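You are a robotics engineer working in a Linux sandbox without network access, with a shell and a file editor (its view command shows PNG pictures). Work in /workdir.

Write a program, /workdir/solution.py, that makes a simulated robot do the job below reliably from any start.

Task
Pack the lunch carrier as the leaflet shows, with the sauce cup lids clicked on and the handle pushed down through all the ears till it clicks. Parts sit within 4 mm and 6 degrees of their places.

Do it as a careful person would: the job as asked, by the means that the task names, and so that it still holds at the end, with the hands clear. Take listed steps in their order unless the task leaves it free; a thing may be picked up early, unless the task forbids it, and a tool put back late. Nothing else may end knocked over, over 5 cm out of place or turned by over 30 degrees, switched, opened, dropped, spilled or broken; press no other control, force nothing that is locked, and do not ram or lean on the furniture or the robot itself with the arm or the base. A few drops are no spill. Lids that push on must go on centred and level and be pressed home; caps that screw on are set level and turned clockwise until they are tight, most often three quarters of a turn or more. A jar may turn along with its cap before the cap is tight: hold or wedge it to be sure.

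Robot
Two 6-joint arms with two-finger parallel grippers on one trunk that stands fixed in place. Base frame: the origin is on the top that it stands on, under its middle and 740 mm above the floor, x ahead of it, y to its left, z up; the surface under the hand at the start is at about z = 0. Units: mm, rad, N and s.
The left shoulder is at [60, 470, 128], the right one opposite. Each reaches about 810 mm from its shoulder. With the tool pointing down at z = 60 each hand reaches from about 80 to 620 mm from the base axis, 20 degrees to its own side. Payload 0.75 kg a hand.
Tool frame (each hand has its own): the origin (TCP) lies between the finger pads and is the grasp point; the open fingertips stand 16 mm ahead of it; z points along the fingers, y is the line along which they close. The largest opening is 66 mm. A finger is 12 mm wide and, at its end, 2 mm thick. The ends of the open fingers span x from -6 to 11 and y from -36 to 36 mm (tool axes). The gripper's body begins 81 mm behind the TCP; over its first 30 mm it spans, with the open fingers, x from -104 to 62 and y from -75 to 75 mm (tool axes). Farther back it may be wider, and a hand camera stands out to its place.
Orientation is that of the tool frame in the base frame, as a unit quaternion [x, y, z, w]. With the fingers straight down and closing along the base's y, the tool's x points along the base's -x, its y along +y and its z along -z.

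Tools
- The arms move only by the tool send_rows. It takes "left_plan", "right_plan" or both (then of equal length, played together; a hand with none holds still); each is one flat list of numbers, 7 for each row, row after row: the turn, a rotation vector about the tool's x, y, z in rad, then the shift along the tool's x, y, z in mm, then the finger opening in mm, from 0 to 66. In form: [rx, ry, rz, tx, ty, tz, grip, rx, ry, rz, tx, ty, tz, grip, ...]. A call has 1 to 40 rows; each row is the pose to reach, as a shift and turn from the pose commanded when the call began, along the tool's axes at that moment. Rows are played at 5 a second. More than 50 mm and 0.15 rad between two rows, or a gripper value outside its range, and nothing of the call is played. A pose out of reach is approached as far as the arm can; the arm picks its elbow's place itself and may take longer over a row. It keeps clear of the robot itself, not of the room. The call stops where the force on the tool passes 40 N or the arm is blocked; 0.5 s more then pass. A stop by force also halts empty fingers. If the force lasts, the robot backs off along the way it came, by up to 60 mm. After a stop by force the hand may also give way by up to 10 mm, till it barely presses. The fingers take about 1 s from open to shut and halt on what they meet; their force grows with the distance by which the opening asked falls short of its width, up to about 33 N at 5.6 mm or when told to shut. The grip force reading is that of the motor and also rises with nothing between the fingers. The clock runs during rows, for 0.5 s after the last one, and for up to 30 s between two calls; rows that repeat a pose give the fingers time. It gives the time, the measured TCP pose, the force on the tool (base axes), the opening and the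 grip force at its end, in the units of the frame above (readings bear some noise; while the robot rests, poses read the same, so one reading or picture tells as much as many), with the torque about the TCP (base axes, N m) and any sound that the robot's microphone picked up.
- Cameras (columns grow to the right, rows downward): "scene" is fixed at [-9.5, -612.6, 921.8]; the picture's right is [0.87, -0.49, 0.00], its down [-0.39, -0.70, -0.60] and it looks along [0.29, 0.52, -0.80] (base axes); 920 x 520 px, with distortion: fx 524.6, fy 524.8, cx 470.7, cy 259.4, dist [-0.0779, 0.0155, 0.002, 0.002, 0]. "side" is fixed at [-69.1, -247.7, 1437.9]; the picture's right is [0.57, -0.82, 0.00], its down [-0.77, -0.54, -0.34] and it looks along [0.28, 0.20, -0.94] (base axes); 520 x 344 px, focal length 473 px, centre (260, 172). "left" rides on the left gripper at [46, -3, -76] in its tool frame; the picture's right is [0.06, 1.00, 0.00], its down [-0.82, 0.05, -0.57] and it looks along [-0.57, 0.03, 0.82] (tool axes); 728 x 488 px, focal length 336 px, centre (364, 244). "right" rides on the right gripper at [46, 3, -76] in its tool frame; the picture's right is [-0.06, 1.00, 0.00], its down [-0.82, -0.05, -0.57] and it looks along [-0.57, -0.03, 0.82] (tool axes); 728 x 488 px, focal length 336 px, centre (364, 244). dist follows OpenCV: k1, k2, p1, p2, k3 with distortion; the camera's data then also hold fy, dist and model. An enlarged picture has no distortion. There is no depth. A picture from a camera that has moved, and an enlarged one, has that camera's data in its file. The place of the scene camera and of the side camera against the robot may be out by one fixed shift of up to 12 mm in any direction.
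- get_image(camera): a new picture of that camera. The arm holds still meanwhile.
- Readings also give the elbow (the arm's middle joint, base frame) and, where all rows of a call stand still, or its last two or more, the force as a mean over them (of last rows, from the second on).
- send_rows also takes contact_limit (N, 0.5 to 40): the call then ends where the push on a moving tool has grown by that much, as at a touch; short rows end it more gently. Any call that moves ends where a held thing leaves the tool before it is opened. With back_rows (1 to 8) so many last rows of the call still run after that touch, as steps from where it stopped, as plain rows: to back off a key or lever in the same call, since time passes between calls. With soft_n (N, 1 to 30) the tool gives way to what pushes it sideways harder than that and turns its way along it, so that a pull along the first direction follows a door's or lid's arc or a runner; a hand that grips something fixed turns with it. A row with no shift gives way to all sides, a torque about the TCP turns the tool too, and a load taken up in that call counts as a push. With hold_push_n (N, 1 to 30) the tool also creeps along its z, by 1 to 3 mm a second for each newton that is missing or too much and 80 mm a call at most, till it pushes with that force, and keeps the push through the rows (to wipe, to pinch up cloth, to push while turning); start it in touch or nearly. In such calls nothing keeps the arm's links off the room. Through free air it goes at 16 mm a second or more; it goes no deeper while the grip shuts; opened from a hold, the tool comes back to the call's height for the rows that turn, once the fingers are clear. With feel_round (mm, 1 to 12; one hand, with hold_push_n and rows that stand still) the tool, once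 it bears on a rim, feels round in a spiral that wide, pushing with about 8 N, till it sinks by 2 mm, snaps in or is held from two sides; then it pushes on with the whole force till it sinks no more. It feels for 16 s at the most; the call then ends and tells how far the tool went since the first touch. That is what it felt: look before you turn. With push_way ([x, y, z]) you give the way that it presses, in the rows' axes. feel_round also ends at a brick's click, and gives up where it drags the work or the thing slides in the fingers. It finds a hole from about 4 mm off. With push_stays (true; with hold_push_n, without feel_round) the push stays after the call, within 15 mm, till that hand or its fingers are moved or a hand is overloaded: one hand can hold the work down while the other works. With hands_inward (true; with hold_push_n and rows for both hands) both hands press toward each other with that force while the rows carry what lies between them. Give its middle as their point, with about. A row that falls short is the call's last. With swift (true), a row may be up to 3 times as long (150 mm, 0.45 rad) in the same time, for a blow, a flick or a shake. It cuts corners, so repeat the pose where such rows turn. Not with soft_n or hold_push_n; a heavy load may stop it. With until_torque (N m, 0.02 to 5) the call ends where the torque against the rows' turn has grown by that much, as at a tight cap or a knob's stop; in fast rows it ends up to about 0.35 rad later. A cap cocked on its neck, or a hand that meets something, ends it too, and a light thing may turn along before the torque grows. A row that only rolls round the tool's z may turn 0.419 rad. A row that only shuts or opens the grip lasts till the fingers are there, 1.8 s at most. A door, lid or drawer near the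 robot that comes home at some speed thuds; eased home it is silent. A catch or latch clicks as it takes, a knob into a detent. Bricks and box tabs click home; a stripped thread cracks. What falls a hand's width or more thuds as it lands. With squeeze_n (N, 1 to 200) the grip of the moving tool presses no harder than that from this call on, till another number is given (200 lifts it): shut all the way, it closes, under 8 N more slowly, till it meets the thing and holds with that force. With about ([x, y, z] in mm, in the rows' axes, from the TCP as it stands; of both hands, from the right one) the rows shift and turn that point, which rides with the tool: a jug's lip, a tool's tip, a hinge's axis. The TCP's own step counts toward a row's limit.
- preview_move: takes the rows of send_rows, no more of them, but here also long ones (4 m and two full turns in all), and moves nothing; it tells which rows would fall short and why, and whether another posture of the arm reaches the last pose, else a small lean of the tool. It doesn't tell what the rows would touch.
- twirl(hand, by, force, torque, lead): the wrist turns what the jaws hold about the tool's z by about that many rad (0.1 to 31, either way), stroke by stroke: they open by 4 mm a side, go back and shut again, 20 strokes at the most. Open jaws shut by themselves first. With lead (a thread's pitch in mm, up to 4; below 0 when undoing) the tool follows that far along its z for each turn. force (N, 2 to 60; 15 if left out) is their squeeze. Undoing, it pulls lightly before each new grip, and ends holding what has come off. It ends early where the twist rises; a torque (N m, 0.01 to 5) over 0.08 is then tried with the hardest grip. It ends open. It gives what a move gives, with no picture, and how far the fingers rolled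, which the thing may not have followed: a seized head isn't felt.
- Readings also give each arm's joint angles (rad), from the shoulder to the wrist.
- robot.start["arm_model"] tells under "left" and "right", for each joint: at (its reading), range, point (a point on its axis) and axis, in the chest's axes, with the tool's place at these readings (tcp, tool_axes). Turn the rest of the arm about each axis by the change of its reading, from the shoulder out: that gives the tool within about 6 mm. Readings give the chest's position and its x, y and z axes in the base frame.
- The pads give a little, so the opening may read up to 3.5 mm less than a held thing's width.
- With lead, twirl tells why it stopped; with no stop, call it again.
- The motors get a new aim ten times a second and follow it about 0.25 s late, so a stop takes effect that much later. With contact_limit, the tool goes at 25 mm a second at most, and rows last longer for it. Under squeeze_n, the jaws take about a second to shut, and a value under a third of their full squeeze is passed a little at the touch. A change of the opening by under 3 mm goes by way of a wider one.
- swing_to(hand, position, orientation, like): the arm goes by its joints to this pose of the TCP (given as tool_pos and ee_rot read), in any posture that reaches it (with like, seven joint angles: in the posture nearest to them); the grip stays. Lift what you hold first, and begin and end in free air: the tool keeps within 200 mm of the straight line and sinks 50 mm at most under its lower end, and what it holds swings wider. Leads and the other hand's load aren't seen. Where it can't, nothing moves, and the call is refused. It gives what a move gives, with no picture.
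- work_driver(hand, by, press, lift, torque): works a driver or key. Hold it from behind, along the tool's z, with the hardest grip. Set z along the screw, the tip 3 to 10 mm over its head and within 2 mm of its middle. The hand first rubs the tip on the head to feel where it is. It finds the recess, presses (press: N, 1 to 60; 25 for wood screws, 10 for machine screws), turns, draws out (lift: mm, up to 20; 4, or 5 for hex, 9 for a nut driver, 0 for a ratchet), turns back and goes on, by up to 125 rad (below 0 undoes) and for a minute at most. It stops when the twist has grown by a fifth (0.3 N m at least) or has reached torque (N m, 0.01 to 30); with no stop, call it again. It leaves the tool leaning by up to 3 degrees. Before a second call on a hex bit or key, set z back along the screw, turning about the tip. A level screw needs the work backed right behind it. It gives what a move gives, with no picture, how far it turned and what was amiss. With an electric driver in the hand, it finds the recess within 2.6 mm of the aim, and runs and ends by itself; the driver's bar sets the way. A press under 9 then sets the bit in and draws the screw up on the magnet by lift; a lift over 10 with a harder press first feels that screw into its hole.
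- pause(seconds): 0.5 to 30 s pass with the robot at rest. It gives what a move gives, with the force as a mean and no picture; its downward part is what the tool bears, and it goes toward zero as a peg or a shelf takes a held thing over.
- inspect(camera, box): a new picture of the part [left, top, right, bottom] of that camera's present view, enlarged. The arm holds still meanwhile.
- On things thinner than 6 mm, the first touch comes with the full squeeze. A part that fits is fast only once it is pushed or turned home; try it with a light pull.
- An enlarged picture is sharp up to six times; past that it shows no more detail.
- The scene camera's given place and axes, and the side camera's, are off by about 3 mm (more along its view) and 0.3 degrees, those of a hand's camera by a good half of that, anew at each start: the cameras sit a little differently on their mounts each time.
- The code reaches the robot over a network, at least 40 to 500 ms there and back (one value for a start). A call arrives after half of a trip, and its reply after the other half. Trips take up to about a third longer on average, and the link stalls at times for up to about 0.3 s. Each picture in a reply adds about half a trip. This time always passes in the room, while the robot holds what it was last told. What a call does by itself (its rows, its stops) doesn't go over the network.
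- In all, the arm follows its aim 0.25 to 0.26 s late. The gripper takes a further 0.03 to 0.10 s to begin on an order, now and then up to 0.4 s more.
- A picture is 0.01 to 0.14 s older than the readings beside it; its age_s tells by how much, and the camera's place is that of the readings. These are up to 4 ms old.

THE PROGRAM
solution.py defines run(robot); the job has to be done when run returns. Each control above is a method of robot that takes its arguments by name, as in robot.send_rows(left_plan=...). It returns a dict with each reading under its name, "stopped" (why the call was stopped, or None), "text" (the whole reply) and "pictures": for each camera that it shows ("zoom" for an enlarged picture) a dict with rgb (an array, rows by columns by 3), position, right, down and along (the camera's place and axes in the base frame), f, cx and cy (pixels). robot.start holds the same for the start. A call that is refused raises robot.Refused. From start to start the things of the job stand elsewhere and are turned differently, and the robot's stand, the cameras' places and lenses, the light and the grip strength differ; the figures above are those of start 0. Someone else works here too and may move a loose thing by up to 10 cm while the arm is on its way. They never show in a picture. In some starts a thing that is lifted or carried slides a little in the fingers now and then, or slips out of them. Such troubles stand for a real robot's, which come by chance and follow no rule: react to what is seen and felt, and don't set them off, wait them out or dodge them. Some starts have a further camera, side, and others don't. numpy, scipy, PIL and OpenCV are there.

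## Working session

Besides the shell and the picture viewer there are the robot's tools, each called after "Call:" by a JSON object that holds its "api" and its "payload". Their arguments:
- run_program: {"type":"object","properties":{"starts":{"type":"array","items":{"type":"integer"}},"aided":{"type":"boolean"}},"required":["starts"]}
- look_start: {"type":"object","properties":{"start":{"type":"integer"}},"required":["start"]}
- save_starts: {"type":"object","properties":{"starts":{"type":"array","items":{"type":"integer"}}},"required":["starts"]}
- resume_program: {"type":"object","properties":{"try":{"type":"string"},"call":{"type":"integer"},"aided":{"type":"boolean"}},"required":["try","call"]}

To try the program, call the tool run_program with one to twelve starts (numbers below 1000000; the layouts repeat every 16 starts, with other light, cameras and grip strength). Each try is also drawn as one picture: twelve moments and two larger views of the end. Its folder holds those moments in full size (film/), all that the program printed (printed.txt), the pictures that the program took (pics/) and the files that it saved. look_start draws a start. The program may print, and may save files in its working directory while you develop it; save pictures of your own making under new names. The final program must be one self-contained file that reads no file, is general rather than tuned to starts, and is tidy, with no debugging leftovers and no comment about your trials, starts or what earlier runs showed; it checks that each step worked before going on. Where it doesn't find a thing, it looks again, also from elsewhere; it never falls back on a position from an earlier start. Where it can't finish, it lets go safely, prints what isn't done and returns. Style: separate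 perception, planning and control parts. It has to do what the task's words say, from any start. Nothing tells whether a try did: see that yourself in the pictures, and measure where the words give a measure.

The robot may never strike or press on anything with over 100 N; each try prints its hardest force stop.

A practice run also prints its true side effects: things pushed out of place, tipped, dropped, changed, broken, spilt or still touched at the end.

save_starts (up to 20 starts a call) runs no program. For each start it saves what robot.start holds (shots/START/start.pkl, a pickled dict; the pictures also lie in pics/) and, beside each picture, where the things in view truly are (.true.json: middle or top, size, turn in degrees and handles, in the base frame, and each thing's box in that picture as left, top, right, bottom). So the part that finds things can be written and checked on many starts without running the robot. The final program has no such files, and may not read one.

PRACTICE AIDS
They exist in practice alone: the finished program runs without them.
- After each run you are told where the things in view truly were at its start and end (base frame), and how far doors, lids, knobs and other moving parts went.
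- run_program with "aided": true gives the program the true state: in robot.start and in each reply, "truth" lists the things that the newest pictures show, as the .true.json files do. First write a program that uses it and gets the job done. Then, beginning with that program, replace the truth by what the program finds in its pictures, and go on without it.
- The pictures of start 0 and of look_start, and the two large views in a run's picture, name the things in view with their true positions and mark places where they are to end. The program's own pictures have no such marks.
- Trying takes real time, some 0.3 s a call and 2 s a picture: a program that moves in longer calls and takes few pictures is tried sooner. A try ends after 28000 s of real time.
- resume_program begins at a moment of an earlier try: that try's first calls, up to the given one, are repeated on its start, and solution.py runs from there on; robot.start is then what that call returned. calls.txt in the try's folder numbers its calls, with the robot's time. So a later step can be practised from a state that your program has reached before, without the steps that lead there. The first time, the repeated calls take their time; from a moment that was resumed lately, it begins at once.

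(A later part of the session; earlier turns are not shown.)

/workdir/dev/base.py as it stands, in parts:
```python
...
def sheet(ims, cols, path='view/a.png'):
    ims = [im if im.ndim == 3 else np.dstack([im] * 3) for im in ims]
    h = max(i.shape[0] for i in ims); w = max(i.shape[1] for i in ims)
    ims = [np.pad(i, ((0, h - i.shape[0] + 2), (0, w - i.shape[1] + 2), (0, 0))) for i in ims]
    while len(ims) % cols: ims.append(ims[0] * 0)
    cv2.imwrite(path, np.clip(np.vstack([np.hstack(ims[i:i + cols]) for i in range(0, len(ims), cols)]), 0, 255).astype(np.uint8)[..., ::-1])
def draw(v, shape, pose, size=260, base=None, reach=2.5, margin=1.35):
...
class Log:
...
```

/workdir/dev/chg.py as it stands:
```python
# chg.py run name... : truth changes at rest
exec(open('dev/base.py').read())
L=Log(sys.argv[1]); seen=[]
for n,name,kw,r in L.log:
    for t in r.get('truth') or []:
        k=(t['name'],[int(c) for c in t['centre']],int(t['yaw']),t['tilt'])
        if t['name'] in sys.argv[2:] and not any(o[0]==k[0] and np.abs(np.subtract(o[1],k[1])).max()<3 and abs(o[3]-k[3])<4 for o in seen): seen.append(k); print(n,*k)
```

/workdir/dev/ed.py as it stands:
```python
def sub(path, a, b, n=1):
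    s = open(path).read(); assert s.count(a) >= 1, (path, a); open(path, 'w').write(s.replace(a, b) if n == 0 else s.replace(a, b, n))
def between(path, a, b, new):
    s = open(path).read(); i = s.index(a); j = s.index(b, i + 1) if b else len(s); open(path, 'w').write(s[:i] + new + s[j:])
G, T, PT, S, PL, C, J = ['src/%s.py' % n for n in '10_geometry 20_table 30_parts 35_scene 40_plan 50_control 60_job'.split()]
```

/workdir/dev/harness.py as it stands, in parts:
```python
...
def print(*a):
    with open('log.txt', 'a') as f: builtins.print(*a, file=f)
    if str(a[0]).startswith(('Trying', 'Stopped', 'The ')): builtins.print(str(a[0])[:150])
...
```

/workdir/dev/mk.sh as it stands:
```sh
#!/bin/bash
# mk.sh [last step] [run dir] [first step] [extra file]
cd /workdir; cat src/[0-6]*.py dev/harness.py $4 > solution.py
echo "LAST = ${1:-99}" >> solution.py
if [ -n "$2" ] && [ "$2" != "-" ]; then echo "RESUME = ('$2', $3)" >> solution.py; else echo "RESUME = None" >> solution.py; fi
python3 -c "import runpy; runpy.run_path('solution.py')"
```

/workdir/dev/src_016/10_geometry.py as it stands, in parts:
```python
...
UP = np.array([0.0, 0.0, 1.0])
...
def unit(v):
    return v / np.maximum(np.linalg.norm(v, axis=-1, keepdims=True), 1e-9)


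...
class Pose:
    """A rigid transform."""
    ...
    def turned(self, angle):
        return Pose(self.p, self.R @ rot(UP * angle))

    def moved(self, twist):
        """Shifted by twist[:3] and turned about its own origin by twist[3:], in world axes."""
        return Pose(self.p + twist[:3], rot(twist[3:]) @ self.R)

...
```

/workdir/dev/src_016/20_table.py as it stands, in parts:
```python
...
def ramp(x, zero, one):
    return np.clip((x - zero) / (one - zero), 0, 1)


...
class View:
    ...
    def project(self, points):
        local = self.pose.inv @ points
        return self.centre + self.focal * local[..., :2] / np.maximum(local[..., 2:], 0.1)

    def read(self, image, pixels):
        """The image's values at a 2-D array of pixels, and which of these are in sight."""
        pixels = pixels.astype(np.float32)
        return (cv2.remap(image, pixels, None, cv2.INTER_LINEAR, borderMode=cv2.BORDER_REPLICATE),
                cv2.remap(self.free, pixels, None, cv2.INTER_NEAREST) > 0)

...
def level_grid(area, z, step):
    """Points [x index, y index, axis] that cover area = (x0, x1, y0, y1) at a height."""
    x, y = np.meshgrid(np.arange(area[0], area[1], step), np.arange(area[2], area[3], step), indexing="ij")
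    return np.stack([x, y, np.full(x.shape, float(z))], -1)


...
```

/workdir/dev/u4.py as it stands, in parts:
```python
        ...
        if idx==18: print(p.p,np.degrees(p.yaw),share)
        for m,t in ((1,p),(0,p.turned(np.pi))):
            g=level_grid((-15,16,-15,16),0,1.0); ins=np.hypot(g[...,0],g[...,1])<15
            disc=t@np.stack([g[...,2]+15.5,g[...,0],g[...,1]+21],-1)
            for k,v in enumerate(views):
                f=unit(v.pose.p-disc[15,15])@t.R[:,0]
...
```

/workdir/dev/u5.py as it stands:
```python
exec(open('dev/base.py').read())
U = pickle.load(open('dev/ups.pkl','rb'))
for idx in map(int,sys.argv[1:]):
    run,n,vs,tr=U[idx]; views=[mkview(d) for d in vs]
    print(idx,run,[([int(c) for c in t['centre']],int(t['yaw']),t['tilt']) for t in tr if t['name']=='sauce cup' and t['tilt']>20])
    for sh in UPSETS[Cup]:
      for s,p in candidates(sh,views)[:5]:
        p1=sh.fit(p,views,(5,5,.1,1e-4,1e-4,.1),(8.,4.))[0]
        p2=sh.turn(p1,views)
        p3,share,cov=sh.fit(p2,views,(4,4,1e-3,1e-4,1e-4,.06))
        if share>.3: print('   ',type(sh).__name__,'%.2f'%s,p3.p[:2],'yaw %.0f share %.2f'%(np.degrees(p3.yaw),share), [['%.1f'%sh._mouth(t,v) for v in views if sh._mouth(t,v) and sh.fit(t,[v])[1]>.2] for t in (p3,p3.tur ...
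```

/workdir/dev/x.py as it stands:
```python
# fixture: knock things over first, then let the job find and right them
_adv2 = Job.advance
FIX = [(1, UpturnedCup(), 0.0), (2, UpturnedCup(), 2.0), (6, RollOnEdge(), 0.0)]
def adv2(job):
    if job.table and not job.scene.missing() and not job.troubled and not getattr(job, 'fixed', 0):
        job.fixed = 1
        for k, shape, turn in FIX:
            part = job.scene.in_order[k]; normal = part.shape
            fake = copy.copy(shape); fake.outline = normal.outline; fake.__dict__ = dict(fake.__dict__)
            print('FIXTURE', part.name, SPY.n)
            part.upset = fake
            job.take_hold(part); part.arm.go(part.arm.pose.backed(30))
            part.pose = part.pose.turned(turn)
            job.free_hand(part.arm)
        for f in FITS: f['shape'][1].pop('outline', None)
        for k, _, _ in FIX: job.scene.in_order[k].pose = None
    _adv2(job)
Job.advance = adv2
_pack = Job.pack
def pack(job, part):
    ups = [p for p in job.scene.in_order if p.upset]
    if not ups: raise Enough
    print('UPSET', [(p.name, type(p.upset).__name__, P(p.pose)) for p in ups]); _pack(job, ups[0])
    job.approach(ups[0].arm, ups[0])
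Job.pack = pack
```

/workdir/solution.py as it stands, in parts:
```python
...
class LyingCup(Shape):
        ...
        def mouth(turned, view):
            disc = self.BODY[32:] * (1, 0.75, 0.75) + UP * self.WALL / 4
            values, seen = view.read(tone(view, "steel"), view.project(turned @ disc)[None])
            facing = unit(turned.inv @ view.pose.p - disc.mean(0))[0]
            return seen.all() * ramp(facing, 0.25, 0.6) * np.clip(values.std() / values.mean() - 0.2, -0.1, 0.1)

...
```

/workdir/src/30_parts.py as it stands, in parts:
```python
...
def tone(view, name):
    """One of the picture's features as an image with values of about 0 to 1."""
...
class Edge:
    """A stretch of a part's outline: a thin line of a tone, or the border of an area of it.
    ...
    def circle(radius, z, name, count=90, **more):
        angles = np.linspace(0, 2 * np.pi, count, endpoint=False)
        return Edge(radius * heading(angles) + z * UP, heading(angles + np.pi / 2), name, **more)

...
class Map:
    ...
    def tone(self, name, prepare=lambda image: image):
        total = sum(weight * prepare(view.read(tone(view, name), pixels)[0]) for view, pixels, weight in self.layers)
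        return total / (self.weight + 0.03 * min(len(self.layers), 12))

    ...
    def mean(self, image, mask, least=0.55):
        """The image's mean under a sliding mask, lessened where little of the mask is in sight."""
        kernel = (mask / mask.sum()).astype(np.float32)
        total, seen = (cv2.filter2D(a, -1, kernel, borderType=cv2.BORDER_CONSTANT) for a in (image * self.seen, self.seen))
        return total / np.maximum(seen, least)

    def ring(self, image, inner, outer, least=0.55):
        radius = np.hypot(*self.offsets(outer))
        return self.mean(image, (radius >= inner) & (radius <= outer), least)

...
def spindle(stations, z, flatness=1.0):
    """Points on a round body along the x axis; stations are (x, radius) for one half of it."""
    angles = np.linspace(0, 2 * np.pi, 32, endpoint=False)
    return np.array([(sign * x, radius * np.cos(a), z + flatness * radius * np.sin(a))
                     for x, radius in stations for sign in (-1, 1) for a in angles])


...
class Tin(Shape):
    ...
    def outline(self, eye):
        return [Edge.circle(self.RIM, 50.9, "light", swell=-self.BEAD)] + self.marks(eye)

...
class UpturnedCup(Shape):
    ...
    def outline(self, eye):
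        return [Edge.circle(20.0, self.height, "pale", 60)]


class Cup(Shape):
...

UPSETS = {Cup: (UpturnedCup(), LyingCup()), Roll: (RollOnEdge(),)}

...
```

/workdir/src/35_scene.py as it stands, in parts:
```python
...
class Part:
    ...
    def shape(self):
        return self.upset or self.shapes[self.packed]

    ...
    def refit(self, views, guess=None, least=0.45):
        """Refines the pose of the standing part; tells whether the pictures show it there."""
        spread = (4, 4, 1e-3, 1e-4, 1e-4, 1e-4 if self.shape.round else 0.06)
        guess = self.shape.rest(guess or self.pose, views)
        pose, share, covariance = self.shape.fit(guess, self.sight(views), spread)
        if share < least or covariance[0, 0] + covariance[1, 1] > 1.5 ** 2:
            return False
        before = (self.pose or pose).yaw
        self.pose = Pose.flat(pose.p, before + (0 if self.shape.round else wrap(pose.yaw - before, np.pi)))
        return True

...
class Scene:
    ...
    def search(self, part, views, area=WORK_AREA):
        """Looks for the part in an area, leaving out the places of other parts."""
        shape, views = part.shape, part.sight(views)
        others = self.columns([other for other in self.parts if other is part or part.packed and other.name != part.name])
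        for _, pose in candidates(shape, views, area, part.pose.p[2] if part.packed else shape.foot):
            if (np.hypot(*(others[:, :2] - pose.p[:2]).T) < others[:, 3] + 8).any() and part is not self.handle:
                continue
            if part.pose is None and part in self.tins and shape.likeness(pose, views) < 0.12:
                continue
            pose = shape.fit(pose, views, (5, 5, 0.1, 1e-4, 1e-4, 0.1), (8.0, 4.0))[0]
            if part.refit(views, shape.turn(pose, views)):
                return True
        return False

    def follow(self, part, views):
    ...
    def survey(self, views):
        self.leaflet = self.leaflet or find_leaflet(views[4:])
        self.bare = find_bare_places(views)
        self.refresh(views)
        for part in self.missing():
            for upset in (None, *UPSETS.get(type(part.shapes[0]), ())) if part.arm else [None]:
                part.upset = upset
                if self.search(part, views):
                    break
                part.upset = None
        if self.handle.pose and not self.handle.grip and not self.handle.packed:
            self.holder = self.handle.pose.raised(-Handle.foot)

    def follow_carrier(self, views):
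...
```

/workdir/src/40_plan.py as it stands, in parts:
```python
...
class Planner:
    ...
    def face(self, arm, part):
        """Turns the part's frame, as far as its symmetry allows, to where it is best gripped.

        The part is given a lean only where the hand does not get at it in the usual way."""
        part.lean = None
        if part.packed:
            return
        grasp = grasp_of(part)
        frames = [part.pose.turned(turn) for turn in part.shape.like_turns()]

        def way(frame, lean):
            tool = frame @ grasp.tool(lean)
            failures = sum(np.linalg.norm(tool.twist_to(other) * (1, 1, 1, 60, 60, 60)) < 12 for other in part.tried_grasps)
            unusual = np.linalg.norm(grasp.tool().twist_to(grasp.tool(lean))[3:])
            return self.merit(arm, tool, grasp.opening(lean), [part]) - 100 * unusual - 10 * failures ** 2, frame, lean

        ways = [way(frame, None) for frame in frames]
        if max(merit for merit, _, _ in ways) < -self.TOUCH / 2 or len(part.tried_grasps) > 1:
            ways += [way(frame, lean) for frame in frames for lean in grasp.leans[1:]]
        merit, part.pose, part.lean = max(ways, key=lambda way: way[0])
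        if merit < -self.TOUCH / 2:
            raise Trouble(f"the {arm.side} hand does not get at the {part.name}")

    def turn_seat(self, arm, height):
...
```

```bash
cd /workdir && cat > dev/e6.py <<'E'
exec(open('dev/ed.py').read())
between(PT,'class LyingCup(Shape):','class Cup(Shape):','''class UpturnedCup(Shape):
    """A cup on its mouth. Its steel shows only where it mirrors the ceiling."""

    radius, height, level, step, least, round = 22.0, 31.0, 31.0, 1.0, 0.45, True
    WALL = 21.0
    BODY = np.vstack([Edge.circle(21.0, z, "", 32).points for z in (0, 31)])

    def score(self, chart):
        pale = chart.tone("pale")
        return chart.ring(pale, 0, 13, 0.7) - chart.ring(pale, 29, 35, 0.2), None

    def sheen(self, eye, rays):
        """How bright the cup is along rays from the eye."""
        hits = eye + rays * (self.height - eye[2]) / rays[:, 2:]
        return ramp(np.hypot(*hits[:, :2].T) - self.WALL, 0.5, -1.5)

    def fit(self, pose, views, *how):
        """Fits the pattern of brightness, whose borders are too soft for an outline."""
        patches = []
        for view in views:
            points = Pose(pose.p + self.WALL * UP, view.pose.R) @ level_grid((-34, 35, -34, 35), 0, 2.0)
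            values, seen = view.read(tone(view, "steel"), view.project(points))
            if seen.mean() > 0.6 and (view.pose.inv @ pose.p)[2] > 50:
                patches.append((view.pose.p, unit(points[seen] - view.pose.p), unit(values[seen] - values[seen].mean())))

        def placed(x):
            return pose.moved(np.array([x[0], x[1], 0, 0, 0, x[2] / self.WALL]))

        def likeness(x):
            local = placed(x).inv
            sheens = [(self.sheen(local @ eye, rays @ local.R.T), values) for eye, rays, values in patches]
            return np.array([0.0] + [max(unit(sheen - sheen.mean()) @ values, 0) ** 6 for sheen, values in sheens])

        x = fmin(lambda x: -likeness(x).sum(), np.zeros(3), xtol=0.1, ftol=0.01, disp=False, initial_simplex=5 * np.eye(4, 3))
        return placed(x), likeness(x).max(), np.zeros((6, 6))


class LyingCup(UpturnedCup):
    """A cup on its side; its x axis points out of its mouth."""

    radius, height, level, round = 27.0, 43.0, 40.0, False
    END = 15.5
    BODY = spindle([(END, 21.0)], 21.0)

    def like_turns(self):
        return [0.0]

    def sheen(self, eye, rays):
        eye = eye - self.WALL * UP
        a, b = (rays[:, 1:] ** 2).sum(1), rays[:, 1:] @ eye[1:]
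        inside = b ** 2 - a * (eye[1:] @ eye[1:] - self.WALL ** 2)
        hits = eye - rays * ((b + np.sqrt(np.maximum(inside, 0))) / a)[:, None]
        normals = unit(hits * (0, 1, 1))
        mirrored = rays[:, 2] - 2 * (rays * normals).sum(1) * normals[:, 2]
        return ramp(inside / a, 0, 50) * ramp(abs(hits[:, 0]) - self.END, 1, -1) * ramp(mirrored, -0.8, 0.3)

    def _mouth(self, pose, view):
        """Above zero if the front end looks open: mottled from ahead, grey from above. The bottom is plain brown."""
        end = level_grid((-12, 13, -12, 13), self.END, 1.0)[..., [2, 0, 1]] + self.WALL * UP
        light, warm = (view.read(tone(view, name), view.project(pose @ end))[0] for name in ("light", "warm"))
        facing = unit(pose.inv @ view.pose.p - end[12, 12])[0]
        if facing > 0.5:
            return ramp(np.log(light * light[::-1, ::-1]).std(), 0.07, 0.15) - 0.5
        return (0.12 < facing < 0.35) * (ramp(warm.mean(), 1.0, 0.4) - 0.5)

    def turn(self, pose, views):
        pose = max((self.fit(pose.turned(turn), views) for turn in np.arange(0, 3.1, 0.63)), key=lambda fit: fit[1])[0]
        views = [view for view in views if self.fit(pose, [view])[1] > 0.1]
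        return max((pose, pose.turned(np.pi)), key=lambda turned: sum(self._mouth(turned, view) for view in views))


''')
E
python3 dev/e6.py; sed -i 's/if share>.3/if share>.15/' dev/u5.py; python3 dev/u5.py 2 6 7 13 15 16 19 22; cat > dev/u6.py <<'E'
exec(open('dev/base.py').read())
L=Log('021_32'); ims=[]; seen=set()
for i,f in enumerate(L.fits):
    if f['shape'][0] in('LyingCup','UpturnedCup') and len(f['views'])==1 and f['n']>150 and f['n'] not in seen:
        seen.add(f['n'])
        sh,p,out,vs,f=L.fit(i); q,share,_=sh.fit(p,vs); print(f['n'],f['shape'][0],'%.2f'%share,q.p,np.degrees(q.yaw))
        sh.outline=lambda eye:[Edge(sh.BODY,UP,'')]; ims.append(draw(vs[0],sh,q,220,margin=1.7))
sheet(ims,6)
E
python3 dev/u6.py
```

```text
2 020_19 [([383, 283, 22], -61, 87)]
    UpturnedCup 0.94 [400.45 289.68] yaw 30 share 0.41 
    UpturnedCup 0.59 [-2.52 50.08] yaw 70 share 0.19 
    LyingCup 0.93 [397.52 287.23] yaw 30 share 0.70 [[], ['-0.1', '-0.1', '-0.5', '-0.4', '-0.3', '-0.5']]
    LyingCup 0.59 [-43.14  59.62] yaw -71 share 0.24 [[], []]
6 021_31 [([299, 474, 21], -148, 86), ([373, 278, 21], -49, 87)]
    UpturnedCup 0.94 [383.16 280.18] yaw 10 share 0.43 
    UpturnedCup 0.84 [303.87 480.73] yaw 13 share 0.36 
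    LyingCup 0.93 [379.21 276.81] yaw 41 share 0.61 [[], ['-0.5', '-0.5', '-0.3', '0.0', '-0.5']]
    LyingCup 0.84 [305.78 474.26] yaw 108 share 0.56 [[], ['-0.4', '-0.3']]
    LyingCup 0.53 [ 520.55 -673.28] yaw 15 share 0.24 [[], []]
    LyingCup 0.53 [572.6   -4.48] yaw 74 share 0.23 [[], ['-0.5']]
7 021_32 [([360, 215, 21], 152, 87), ([275, 294, 21], -172, 88)]
    UpturnedCup 0.84 [361.3 220.8] yaw 32 share 0.51 
    UpturnedCup 0.81 [276.54 302.43] yaw 14 share 0.32 
    LyingCup 0.85 [363.52 220.52] yaw 67 share 0.64 [['0.4'], ['-0.5', '-0.5', '-0.5']]
    LyingCup 0.81 [278.85 298.7 ] yaw 98 share 0.66 [['0.2'], ['-0.5', '-0.5']]
    LyingCup 0.60 [148.34 597.48] yaw 159 share 0.64 [[], []]
13 021_32 [([358, 199, 16], -145, 180), ([275, 294, 21], -172, 88)]
    UpturnedCup 0.88 [361.53 204.37] yaw -10 share 0.71 
    UpturnedCup 0.78 [275.98 302.89] yaw -2 share 0.32 
    LyingCup 0.86 [362.02 205.32] yaw -124 share 0.37 [['0.5', '0.5', '0.5'], ['0.5']]
    LyingCup 0.77 [279.12 299.74] yaw 100 share 0.65 [[], ['-0.5', '-0.5']]
    LyingCup 0.53 [492.48 562.53] yaw 157 share 0.23 [[], []]
15 021_32 [([341, 185, 22], -59, 87), ([275, 294, 21], -172, 88)]
    UpturnedCup 0.77 [276.14 303.59] yaw 17 share 0.32 
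    UpturnedCup 0.55 [345.66 191.08] yaw 10 share 0.31 
    LyingCup 0.76 [278.25 298.91] yaw 101 share 0.65 [[], ['-0.5', '-0.5', '-0.5', '-0.5']]
    LyingCup 0.54 [345.76 190.33] yaw -132 share 0.68 [['0.5', '-0.2', '0.5'], []]
16 021_32 []
    UpturnedCup 0.88 [341.98 189.59] yaw 7 share 0.70 
    UpturnedCup 0.78 [276.16 302.91] yaw -1 share 0.28 
    LyingCup 0.86 [342.04 191.09] yaw -29 share 0.35 [['0.4'], ['0.5', '0.5']]
    LyingCup 0.77 [279.29 299.47] yaw 100 share 0.67 [[], ['-0.5', '-0.5']]
19 021_32 [([275, 294, 21], -172, 88)]
    UpturnedCup 0.79 [276.53 302.4 ] yaw 9 share 0.32 
    LyingCup 0.78 [278.44 299.15] yaw 101 share 0.67 [[], ['-0.5', '-0.5', '-0.3']]
22 020_28 []
318 LyingCup 0.65 [364.09 220.33   0.03] -115.37979304538744
321 LyingCup 0.66 [364.46 220.49   0.03] -114.17467685241371
380 UpturnedCup 0.62 [362.39 205.22   0.  ] 49.30851355197276
383 UpturnedCup 0.55 [362.66 205.27   0.  ] 61.922073468505815
440 LyingCup 0.59 [345.01 190.3    0.11] -134.999215464153
481 LyingCup 0.50 [344.58 191.35   0.02] 47.36645513279363
484 LyingCup 0.48 [344.65 191.2    0.02] 45.66613213655643
576 UpturnedCup 0.65 [343.02 190.29  -0.01] 47.475804165665416
579 UpturnedCup 0.56 [343.06 190.55  -0.01] 57.661996922129546
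636 LyingCup 0.52 [346.83 152.88   0.06] -133.46860680616524
639 LyingCup 0.56 [346.88 152.92   0.06] -132.0360451508077
667 LyingCup 0.57 [277.04 298.97   0.02] -79.13129006711281
```

View /workdir/view/a.png

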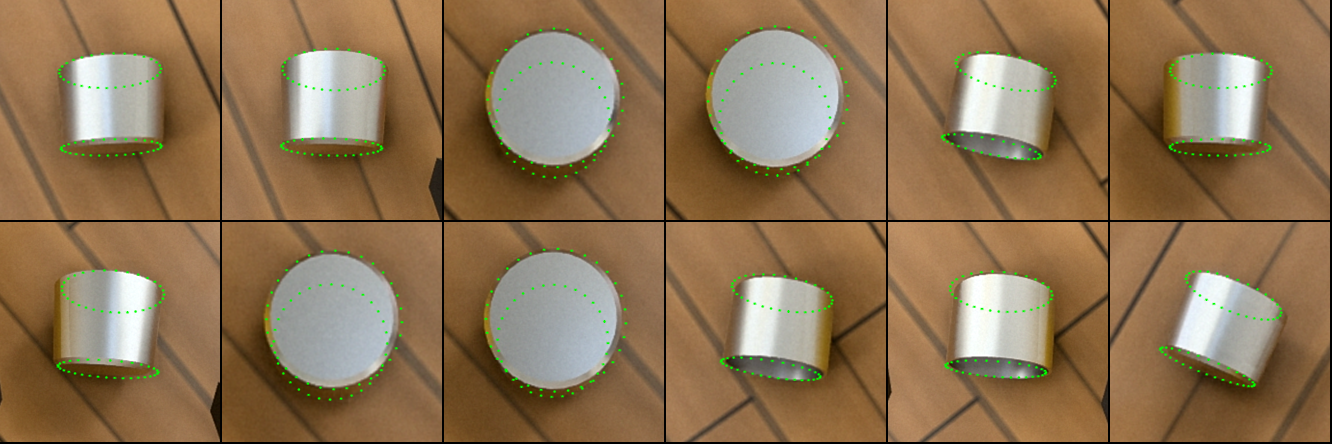

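```bash
cd /workdir && cat > dev/e6.py <<'E'
exec(open('dev/ed.py').read())
sub(PT,'return ramp(np.hypot(*hits[:, :2].T) - self.WALL, 0.5, -1.5)','return ramp(np.hypot(*hits[:, :2].T), 20.3, 18.3)')
sub(PT,'''return np.array([0.0] + [max(unit(sheen - sheen.mean()) @ values, 0) ** 6 for sheen, values in sheens])''','''likes = [max(unit(sheen - sheen.mean()) @ values, 0) ** 4 for sheen, values in sheens]
            return sum(sorted(likes)[-4:]) / len(views[:4])''')
sub(PT,'''-likeness(x).sum(), np.zeros(3), xtol=0.1, ftol=0.01,''','''-likeness(x), np.zeros(3), xtol=0.1, ftol=0.01,''')
sub(PT,'likeness(x).max()','likeness(x)')
sub(PT,'(UpturnedCup(), LyingCup())','(LyingCup(), UpturnedCup())')
E
python3 dev/e6.py; sed -i 's/if share>.15/if share>.25/' dev/u5.py; python3 dev/u5.py 1 2 3 4 5 6 7 8 13 15 16 19 22 | cut -c1-70;  python3 dev/u6.py | cut -c1-24
```

```text
1 020_19 [([383, 283, 22], -61, 87)]
    LyingCup 0.94 [398.3  286.49] yaw 30 share 0.77 [[], ['-0.0', '-0.
    UpturnedCup 0.94 [399.08 289.14] yaw 12 share 0.59 
2 020_19 [([383, 283, 22], -61, 87)]
    LyingCup 0.93 [397.77 287.08] yaw 30 share 0.76 [[], ['-0.1', '-0.
    UpturnedCup 0.94 [398.87 288.81] yaw 29 share 0.58 
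3 020_19 [([383, 283, 22], -61, 87)]
    LyingCup 0.79 [398.13 286.51] yaw 30 share 0.69 [[], ['-0.1', '-0.
    UpturnedCup 0.86 [398.92 288.61] yaw 23 share 0.49 
4 021_31 [([299, 474, 21], -148, 86), ([373, 278, 21], -49, 87)]
    LyingCup 0.91 [379.41 276.87] yaw 41 share 0.64 [[], ['-0.5', '-0.
    LyingCup 0.88 [305.79 473.29] yaw 103 share 0.58 [[], ['-0.5', '-0
    UpturnedCup 0.93 [384.56 282.07] yaw 9 share 0.44 
    UpturnedCup 0.87 [303.06 478.48] yaw -2 share 0.39 
5 021_31 [([299, 474, 21], -148, 86), ([373, 278, 21], -49, 87)]
    LyingCup 0.91 [379.42 276.49] yaw 39 share 0.70 [[], ['-0.5', '-0.
    LyingCup 0.88 [306.06 473.87] yaw 104 share 0.59 [[], ['-0.5', '-0
    UpturnedCup 0.94 [379.59 277.53] yaw 24 share 0.49 
    UpturnedCup 0.88 [303.47 476.75] yaw 5 share 0.35 
6 021_31 [([299, 474, 21], -148, 86), ([373, 278, 21], -49, 87)]
    LyingCup 0.93 [379.51 276.5 ] yaw 42 share 0.66 [[], ['-0.5', '-0.
    LyingCup 0.84 [305.84 474.18] yaw 108 share 0.43 [[], ['-0.4', '-0
    UpturnedCup 0.94 [384.46 282.14] yaw -1 share 0.48 
    UpturnedCup 0.84 [303.31 480.72] yaw 17 share 0.30 
7 021_32 [([360, 215, 21], 152, 87), ([275, 294, 21], -172, 88)]
    LyingCup 0.85 [363.37 220.66] yaw 66 share 0.63 [['0.4'], ['-0.5',
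    LyingCup 0.81 [278.93 298.66] yaw 98 share 0.65 [['0.2'], ['-0.5',
    LyingCup 0.60 [150.74 596.1 ] yaw 148 share 0.37 [[], []]
    UpturnedCup 0.84 [360.99 221.24] yaw 20 share 0.41 
    UpturnedCup 0.81 [276.15 302.02] yaw 14 share 0.31 
8 021_32 [([360, 215, 21], 152, 87), ([275, 294, 21], -172, 88)]
    LyingCup 0.86 [362.71 220.94] yaw 64 share 0.61 [['-0.2', '0.5'], 
    LyingCup 0.79 [278.92 300.1 ] yaw 101 share 0.64 [['0.5'], ['-0.5'
    UpturnedCup 0.84 [361.05 220.97] yaw 6 share 0.40 
    UpturnedCup 0.81 [276.91 300.43] yaw 2 share 0.41 
13 021_32 [([358, 199, 16], -145, 180), ([275, 294, 21], -172, 88)]
    LyingCup 0.86 [362.43 204.82] yaw 134 share 0.44 [['0.5', '0.5'], 
    LyingCup 0.77 [279.12 299.75] yaw 101 share 0.55 [[], ['-0.5', '-0
    UpturnedCup 0.88 [360.77 204.8 ] yaw -30 share 0.62 
    UpturnedCup 0.78 [275.5  302.67] yaw 13 share 0.30 
15 021_32 [([341, 185, 22], -59, 87), ([275, 294, 21], -172, 88)]
    LyingCup 0.76 [277.71 298.61] yaw 98 share 0.67 [[], ['-0.5', '-0.
    LyingCup 0.54 [345.69 190.31] yaw -132 share 0.64 [['0.5', '0.5', 
    UpturnedCup 0.77 [275.86 301.33] yaw 21 share 0.40 
    UpturnedCup 0.55 [346.39 191.41] yaw 26 share 0.40 
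16 021_32 []
    LyingCup 0.86 [343.  189.8] yaw 136 share 0.49 [['0.5', '0.5'], ['
    LyingCup 0.77 [279.51 299.42] yaw 100 share 0.55 [[], ['-0.5', '-0
    UpturnedCup 0.88 [341.15 187.92] yaw 4 share 0.64 
    UpturnedCup 0.78 [275.64 302.3 ] yaw 9 share 0.28 
19 021_32 [([275, 294, 21], -172, 88)]
    LyingCup 0.78 [278.31 299.17] yaw 101 share 0.66 [[], ['-0.5', '-0
    UpturnedCup 0.79 [276.16 301.75] yaw 17 share 0.41 
22 020_28 []
318 LyingCup 0.75 [364.0
321 LyingCup 0.75 [364.4
380 UpturnedCup 0.73 [36
383 UpturnedCup 0.70 [36
440 LyingCup 0.70 [345.0
481 LyingCup 0.63 [344.5
484 LyingCup 0.62 [344.6
576 UpturnedCup 0.74 [34
579 UpturnedCup 0.71 [34
636 LyingCup 0.65 [346.8
639 LyingCup 0.68 [346.8
667 LyingCup 0.68 [277.0
```

```bash
cd /workdir && cat > dev/e6.py <<'E'
exec(open('dev/ed.py').read())
sub(S,'''"""Refines the pose of the standing part; tells whether the pictures show it there."""''','''"""Refines the pose of the standing part; tells how well the pictures show it there, 0 if not."""''')
sub(S,'''> 1.5 ** 2:
            return False''','''> 1.5 ** 2:
            return 0.0''')
sub(S,'''np.pi)))
        return True

    def refit_grip''','''np.pi)))
        return share

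    def refit_grip''')
sub(S,'''            if part.refit(views, shape.turn(pose, views)):
                return True
        return False
''','''            share = part.refit(views, shape.turn(pose, views))
            if share:
                return share
        return 0.0

    def search_fallen(self, part, views):
        """Looks for the part in each of the ways in which it may lie upset."""
        found = [(0.0, None, None)]
        for upset in UPSETS.get(type(part.shapes[0]), ()):
            part.pose, part.upset = None, upset
            found.append((self.search(part, views), part.pose, upset))
        _, part.pose, part.upset = max(found, key=lambda one: one[0])
''')
between(S,'''            for upset in (None, *UPSETS''','''        if self.handle.pose and not self.handle.grip and''','''            part.upset = None
            if not self.search(part, views) and part.arm:
                self.search_fallen(part, views)
''')
sub(PL,'''        if merit < -self.TOUCH / 2:
            raise''','''        if merit < -self.TOUCH / 2:
            part.pose = None
            raise''')
E
python3 dev/e6.py; dev/mk.sh 99 - 0 dev/x.py; ls runs | tail -30 | tr '\n' ' '; du -sh runs; df -h . | tail -1
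```

```text
015_start4 015_start5 015_start7 015_start9 016_start11 016_start12 016_start14 016_start15 016_start16 016_start17 016_start20 016_start21 017_start14 017_start17 018_start16 019_start16 020_start17 020_start18 020_start19 020_start22 020_start23 020_start24 020_start25 020_start26 020_start27 020_start28 020_start29 020_start30 021_start31 021_start32 7.7G	runs
/dev/vda        252G  9.7G   72G  12% /
```

Call:
{"api": "run_program", "payload": {"starts": [31,32,29,30], "aided": true}}

```text
start 31: the program ran to its end; ended at 71 s after 42 calls; force stops 0; side effects: none; picture: runs/022_start31/film.png
truly, at the start (base frame, mm): teal tin middle [220.0, 35.0, 26.0], turned -42.0 degrees; cream tin middle [221.0, 222.0, 26.0], turned 82.0 degrees; yellow tin middle [423.0, 127.0, 26.0], turned 171.0 degrees; tin lid middle [463.0, -246.0, 17.0], turned 7.0 degrees; sauce cup middle [291.0, 454.0, 16.0], turned 11.0 degrees; spring roll middle [182.0, -233.0, 13.0], turned 1.0 degrees; sauce cup middle [392.0, 338.0, 16.0], turned 88.0 degrees; spring roll middle [319.0, -287.0, 13.0], turned -8.0 degrees; sauce cup lid middle [418.0, 430.0, 6.0], turned 157.0 degrees; sauce cup lid middle [110.0, 309.0, 6.0], turned 92.0 degrees; carrier handle middle [423.0, -66.0, 107.0], turned -77.0 degrees
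truly, at the end (base frame, mm): teal tin middle [220.0, 35.0, 26.0], turned -42.0 degrees; cream tin middle [221.0, 222.0, 26.0], turned 82.0 degrees; yellow tin middle [423.0, 127.0, 26.0], turned 171.0 degrees; tin lid middle [463.0, -246.0, 17.0], turned 7.0 degrees; sauce cup middle [291.0, 454.0, 16.0], turned 11.0 degrees; spring roll middle [182.0, -233.0, 13.0], turned 1.0 degrees; sauce cup middle [392.0, 338.0, 16.0], turned 88.0 degrees; spring roll middle [319.0, -287.0, 13.0], turned -8.0 degrees; sauce cup lid middle [418.0, 430.0, 6.0], turned 157.0 degrees; sauce cup lid middle [110.0, 309.0, 6.0], turned 92.0 degrees; carrier handle middle [423.0, -66.0, 107.0], turned -77.0 degrees; square dish middle [257.0, -145.0, 4.0], turned -90.0 degrees; handle holder middle [426.0, -65.0, 25.0], turned -77.0 degrees
Stopped: the sauce cup is not to be seen. Not done: teal tin, sauce cup, sauce cup, sauce cup lid, sauce cup lid, cream tin, spring roll, spring roll,
sur | calls 42 real 113

start 32: the program ran to its end; ended at 84 s after 43 calls; force stops 0; side effects: none; picture: runs/022_start32/film.png
truly, at the start (base frame, mm): teal tin middle [260.0, -72.0, 26.0], turned -88.0 degrees; cream tin middle [165.0, 95.0, 26.0], turned -6.0 degrees; yellow tin middle [456.0, 54.0, 26.0], turned 3.0 degrees; tin lid middle [348.0, -469.0, 17.0], turned 148.0 degrees; sauce cup middle [366.0, 218.0, 16.0], turned -105.0 degrees; spring roll middle [118.0, -153.0, 13.0], turned -95.0 degrees; sauce cup middle [269.0, 288.0, 16.0], turned -45.0 degrees; spring roll middle [353.0, -212.0, 13.0], turned -100.0 degrees; sauce cup lid middle [400.0, 394.0, 6.0], turned 11.0 degrees; sauce cup lid middle [497.0, 193.0, 6.0], turned 117.0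 degrees; carrier handle middle [446.0, -195.0, 107.0], turned -82.0 degrees; square dish middle [257.0, -245.0, 4.0], turned -90.0 degrees; leaflet middle [665.0, 182.0, 133.0], turned -87.0 degrees; handle holder middle [449.0, -195.0, 25.0], turned -82.0 degrees
truly, at the end (base frame, mm): teal tin middle [260.0, -72.0, 26.0], turned -88.0 degrees; cream tin middle [165.0, 95.0, 26.0], turned -6.0 degrees; yellow tin middle [456.0, 54.0, 26.0], turned 3.0 degrees; tin lid middle [348.0, -469.0, 17.0], turned 148.0 degrees; sauce cup middle [310.0, 183.0, 16.0], turned -105.0 degrees; spring roll middle [118.0, -153.0, 13.0], turned -95.0 degrees; sauce cup middle [269.0, 288.0, 16.0], turned -45.0 degrees; spring roll middle [353.0, -212.0, 13.0], turned -100.0 degrees; sauce cup lid middle [400.0, 394.0, 6.0], turned 11.0 degrees; sauce cup lid middle [497.0, 193.0, 6.0], turned 117.0 degrees; carrier handle middle [446.0, -195.0, 107.0], turned -82.0 degrees; square dish middle [257.0, -245.0, 4.0], turned -90.0 degrees; handle holder middle [449.0, -195.0, 25.0], turned -82.0 degrees
Stopped: the sauce cup is not to be seen. Not done: teal tin, sauce cup, sauce cup, sauce cup lid, sauce cup lid, cream tin, spring roll, spring roll,
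sur | calls 43 real 125

start 29: the program ran to its end; ended at 76 s after 43 calls; force stops 0; side effects: none; picture: runs/022_start29/film.png
truly, at the start (base frame, mm): teal tin middle [230.0, -63.0, 26.0], turned 143.0 degrees; cream tin middle [293.0, 119.0, 26.0], turned 96.0 degrees; yellow tin middle [453.0, 68.0, 26.0], turned -104.0 degrees; tin lid middle [522.0, -352.0, 17.0], turned -52.0 degrees; sauce cup middle [283.0, 382.0, 16.0], turned -135.0 degrees; spring roll middle [57.0, -104.0, 13.0], turned 44.0 degrees; sauce cup middle [325.0, 237.0, 16.0], turned -6.0 degrees; spring roll middle [382.0, -359.0, 13.0], turned 74.0 degrees; sauce cup lid middle [433.0, 391.0, 6.0], turned 147.0 degrees; sauce cup lid middle [73.0, 257.0, 6.0], turned 23.0 degrees; carrier handle middle [438.0, -151.0, 107.0], turned -82.0 degrees; square dish middle [257.0, -245.0, 4.0], turned -90.0 degrees; leaflet middle [651.0, 231.0, 133.0], turned -87.0 degrees
truly, at the end (base frame, mm): teal tin middle [230.0, -63.0, 26.0], turned 143.0 degrees; cream tin middle [293.0, 119.0, 26.0], turned 96.0 degrees; yellow tin middle [453.0, 68.0, 26.0], turned -104.0 degrees; tin lid middle [522.0, -352.0, 17.0], turned -52.0 degrees; sauce cup middle [283.0, 382.0, 16.0], turned -135.0 degrees; spring roll middle [57.0, -104.0, 13.0], turned 44.0 degrees; sauce cup middle [325.0, 237.0, 16.0], turned -6.0 degrees; spring roll middle [382.0, -359.0, 13.0], turned 74.0 degrees; sauce cup lid middle [433.0, 391.0, 6.0], turned 147.0 degrees; sauce cup lid middle [73.0, 257.0, 6.0], turned 23.0 degrees; carrier handle middle [438.0, -151.0, 107.0], turned -82.0 degrees; square dish middle [257.0, -245.0, 4.0], turned -90.0 degrees; handle holder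 middle [440.0, -150.0, 25.0], turned -82.0 degrees
Stopped: the sauce cup is not to be seen. Not done: teal tin, sauce cup, sauce cup, sauce cup lid, sauce cup lid, cream tin, spring roll, spring roll,
sur | calls 43 real 117

start 30: the program ran to its end; ended at 72 s after 42 calls; force stops 0; side effects: none; picture: runs/022_start30/film.png
truly, at the start (base frame, mm): teal tin middle [227.0, -20.0, 26.0], turned 20.0 degrees; cream tin middle [171.0, 169.0, 26.0], turned -63.0 degrees; yellow tin middle [436.0, 87.0, 26.0], turned 157.0 degrees; tin lid middle [508.0, -342.0, 17.0], turned 11.0 degrees; sauce cup middle [386.0, 290.0, 16.0], turned 111.0 degrees; spring roll middle [90.0, -166.0, 13.0], turned -29.0 degrees; sauce cup middle [314.0, 219.0, 16.0], turned -99.0 degrees; spring roll middle [73.0, -243.0, 13.0], turned -171.0 degrees; sauce cup lid middle [298.0, 330.0, 6.0], turned 57.0 degrees; sauce cup lid middle [472.0, 259.0, 6.0], turned -13.0 degrees; carrier handle middle [457.0, -109.0, 107.0], turned -98.0 degrees; leaflet middle [658.0, 235.0, 133.0], turned -95.0 degrees; square dish middle [257.0, -195.0, 4.0], turned -90.0 degrees
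truly, at the end (base frame, mm): teal tin middle [227.0, -20.0, 26.0], turned 20.0 degrees; cream tin middle [171.0, 169.0, 26.0], turned -63.0 degrees; yellow tin middle [436.0, 87.0, 26.0], turned 157.0 degrees; tin lid middle [508.0, -342.0, 17.0], turned 11.0 degrees; sauce cup middle [386.0, 290.0, 16.0], turned 111.0 degrees; spring roll middle [90.0, -166.0, 13.0], turned -29.0 degrees; sauce cup middle [314.0, 219.0, 16.0], turned -99.0 degrees; spring roll middle [73.0, -243.0, 13.0], turned -171.0 degrees; sauce cup lid middle [298.0, 330.0, 6.0], turned 57.0 degrees; sauce cup lid middle [472.0, 259.0, 6.0], turned -13.0 degrees; carrier handle middle [457.0, -109.0, 107.0], turned -98.0 degrees; square dish middle [257.0, -195.0, 4.0], turned -90.0 degrees; handle holder middle [460.0, -110.0, 25.0], turned -98.0 degrees
Stopped: the sauce cup is not to be seen. Not done: teal tin, sauce cup, sauce cup, sauce cup lid, sauce cup lid, cream tin, spring roll, spring roll,
sur | calls 42 real 112
```

```bash
cd /workdir && sed -i 's/fake.outline = normal.outline;/fake.fit = normal.fit;/' dev/x.py && dev/mk.sh 99 - 0 dev/x.py; rm -rf runs/022_*
```

```text
(no output)
```

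Call:
{"api": "run_program", "payload": {"starts": [31,32,30], "aided": true}}

```text
start 31: the program ran to its end; ended at 135 s after 69 calls; force stops 0; side effects: none; picture: runs/023_start31/film.png
truly, at the start (base frame, mm): teal tin middle [220.0, 35.0, 26.0], turned -42.0 degrees; cream tin middle [221.0, 222.0, 26.0], turned 82.0 degrees; yellow tin middle [423.0, 127.0, 26.0], turned 171.0 degrees; tin lid middle [463.0, -246.0, 17.0], turned 7.0 degrees; sauce cup middle [291.0, 454.0, 16.0], turned 11.0 degrees; spring roll middle [182.0, -233.0, 13.0], turned 1.0 degrees; sauce cup middle [392.0, 338.0, 16.0], turned 88.0 degrees; spring roll middle [319.0, -287.0, 13.0], turned -8.0 degrees; sauce cup lid middle [418.0, 430.0, 6.0], turned 157.0 degrees; sauce cup lid middle [110.0, 309.0, 6.0], turned 92.0 degrees; carrier handle middle [423.0, -66.0, 107.0], turned -77.0 degrees
truly, at the end (base frame, mm): teal tin middle [220.0, 35.0, 26.0], turned -42.0 degrees; cream tin middle [221.0, 222.0, 26.0], turned 82.0 degrees; yellow tin middle [423.0, 127.0, 26.0], turned 171.0 degrees; tin lid middle [463.0, -246.0, 17.0], turned 7.0 degrees; sauce cup middle [297.0, 513.0, 16.0], turned 7.0 degrees; spring roll middle [182.0, -233.0, 13.0], turned 1.0 degrees; sauce cup middle [372.0, 276.0, 21.0], turned -46.0 degrees; spring roll middle [319.0, -287.0, 13.0], turned -8.0 degrees; sauce cup lid middle [418.0, 430.0, 6.0], turned 157.0 degrees; sauce cup lid middle [110.0, 309.0, 6.0], turned 92.0 degrees; carrier handle middle [423.0, -66.0, 107.0], turned -77.0 degrees; square dish middle [257.0, -145.0, 4.0], turned -90.0 degrees; handle holder middle [426.0, -65.0, 25.0], turned -77.0 degrees
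Stopped: the sauce cup is not to be seen. Not done: teal tin, sauce cup, sauce cup, sauce cup lid, sauce cup lid, cream tin, spring roll, spring roll,
sur | calls 69 real 198

start 32: the program ran to its end; ended at 567 s after 242 calls; force stops 0; side effects: none; picture: runs/023_start32/film.png
truly, at the start (base frame, mm): teal tin middle [260.0, -72.0, 26.0], turned -88.0 degrees; cream tin middle [165.0, 95.0, 26.0], turned -6.0 degrees; yellow tin middle [456.0, 54.0, 26.0], turned 3.0 degrees; tin lid middle [348.0, -469.0, 17.0], turned 148.0 degrees; sauce cup middle [366.0, 218.0, 16.0], turned -105.0 degrees; spring roll middle [118.0, -153.0, 13.0], turned -95.0 degrees; sauce cup middle [269.0, 288.0, 16.0], turned -45.0 degrees; spring roll middle [353.0, -212.0, 13.0], turned -100.0 degrees; sauce cup lid middle [400.0, 394.0, 6.0], turned 11.0 degrees; sauce cup lid middle [497.0, 193.0, 6.0], turned 117.0 degrees; carrier handle middle [446.0, -195.0, 107.0], turned -82.0 degrees; square dish middle [257.0, -245.0, 4.0], turned -90.0 degrees; leaflet middle [665.0, 182.0, 133.0], turned -87.0 degrees; handle holder middle [449.0, -195.0, 25.0], turned -82.0 degrees
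truly, at the end (base frame, mm): teal tin middle [260.0, -72.0, 26.0], turned -88.0 degrees; cream tin middle [165.0, 95.0, 26.0], turned -6.0 degrees; yellow tin middle [456.0, 54.0, 26.0], turned 3.0 degrees; tin lid middle [348.0, -469.0, 17.0], turned 148.0 degrees; sauce cup middle [341.0, 196.0, 16.0], turned -160.0 degrees; spring roll middle [113.0, -156.0, 13.0], turned 128.0 degrees; sauce cup middle [267.0, 279.0, 16.0], turned -58.0 degrees; spring roll middle [353.0, -212.0, 13.0], turned -100.0 degrees; sauce cup lid middle [400.0, 394.0, 6.0], turned 11.0 degrees; sauce cup lid middle [497.0, 193.0, 6.0], turned 117.0 degrees; carrier handle middle [446.0, -195.0, 107.0], turned -82.0 degrees; square dish middle [257.0, -245.0, 4.0], turned -90.0 degrees; handle holder middle [449.0, -195.0, 25.0], turned -82.0 degrees
sur sur 1 1 1 1 | calls 242 real 734

start 30: the program ran to its end; ended at 547 s after 244 calls; force stops 0; side effects: none; picture: runs/023_start30/film.png
truly, at the start (base frame, mm): teal tin middle [227.0, -20.0, 26.0], turned 20.0 degrees; cream tin middle [171.0, 169.0, 26.0], turned -63.0 degrees; yellow tin middle [436.0, 87.0, 26.0], turned 157.0 degrees; tin lid middle [508.0, -342.0, 17.0], turned 11.0 degrees; sauce cup middle [386.0, 290.0, 16.0], turned 111.0 degrees; spring roll middle [90.0, -166.0, 13.0], turned -29.0 degrees; sauce cup middle [314.0, 219.0, 16.0], turned -99.0 degrees; spring roll middle [73.0, -243.0, 13.0], turned -171.0 degrees; sauce cup lid middle [298.0, 330.0, 6.0], turned 57.0 degrees; sauce cup lid middle [472.0, 259.0, 6.0], turned -13.0 degrees; carrier handle middle [457.0, -109.0, 107.0], turned -98.0 degrees; leaflet middle [658.0, 235.0, 133.0], turned -95.0 degrees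; square dish middle [257.0, -195.0, 4.0], turned -90.0 degrees
truly, at the end (base frame, mm): 
sur sur 1 1 1 1 | calls 244 real 724
```

```bash
cd /workdir && python3 dev/chg.py 023_30 "sauce cup" | tail -12; python3 dev/chg.py 023_30 "spring roll" | tail -6; grep -h "UPSET\|TROUBLE" runs/023_start3[02]/log.txt | cut -c1-250; dev/mk.sh
```

```text
162 sauce cup [455, 451, 47] -162 2
163 sauce cup [455, 451, 37] -162 2
164 sauce cup [454, 450, 27] -162 2
165 sauce cup [454, 450, 18] -162 2
187 sauce cup [368, 409, 47] 162 86
188 sauce cup [343, 417, 84] 15 3
189 sauce cup [342, 415, 65] 15 3
190 sauce cup [343, 415, 56] 15 3
191 sauce cup [344, 415, 46] 15 3
192 sauce cup [345, 416, 35] 15 3
193 sauce cup [345, 416, 26] 15 3
194 sauce cup [345, 416, 16] 15 3
226 spring roll [81, -148, 62] -77 178
227 spring roll [80, -147, 53] -77 178
228 spring roll [79, -147, 44] -78 178
229 spring roll [79, -147, 34] -78 178
230 spring roll [78, -146, 25] -78 178
231 spring roll [78, -145, 15] -78 177
UPSET [('sauce cup', 'LyingCup', '[409.5 325.7   0. ] yaw 89.7 tilt [0. 0.]'), ('sauce cup', 'LyingCup', '[369.6 398.5   0. ] yaw 74.2 tilt [0. 0.]'), ('spring roll', 'RollOnEdge', '[  85.4 -143.4    0. ] yaw 102.1 tilt [0. 0.]')]
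UPSET [('sauce cup', 'LyingCup', '[369.6 398.5   0. ] yaw 74.2 tilt [0. 0.]'), ('spring roll', 'RollOnEdge', '[  85.4 -143.4    0. ] yaw 102.1 tilt [0. 0.]')]
UPSET [('spring roll', 'RollOnEdge', '[  85.4 -143.4    0. ] yaw 102.1 tilt [0. 0.]')]
UPSET [('sauce cup', 'LyingCup', '[348.3 222.9   0. ] yaw 77.3 tilt [0. 0.]'), ('sauce cup', 'LyingCup', '[280.1 303.2   0. ] yaw 100.2 tilt [0. 0.]'), ('spring roll', 'RollOnEdge', '[ 118.5 -148.7    0. ] yaw 127.2 tilt [0. 0.]')]
UPSET [('sauce cup', 'LyingCup', '[280.1 303.2   0. ] yaw 100.2 tilt [0. 0.]'), ('spring roll', 'RollOnEdge', '[ 118.5 -148.7    0. ] yaw 127.2 tilt [0. 0.]')]
UPSET [('spring roll', 'RollOnEdge', '[ 118.5 -148.7    0. ] yaw 127.2 tilt [0. 0.]')]
```

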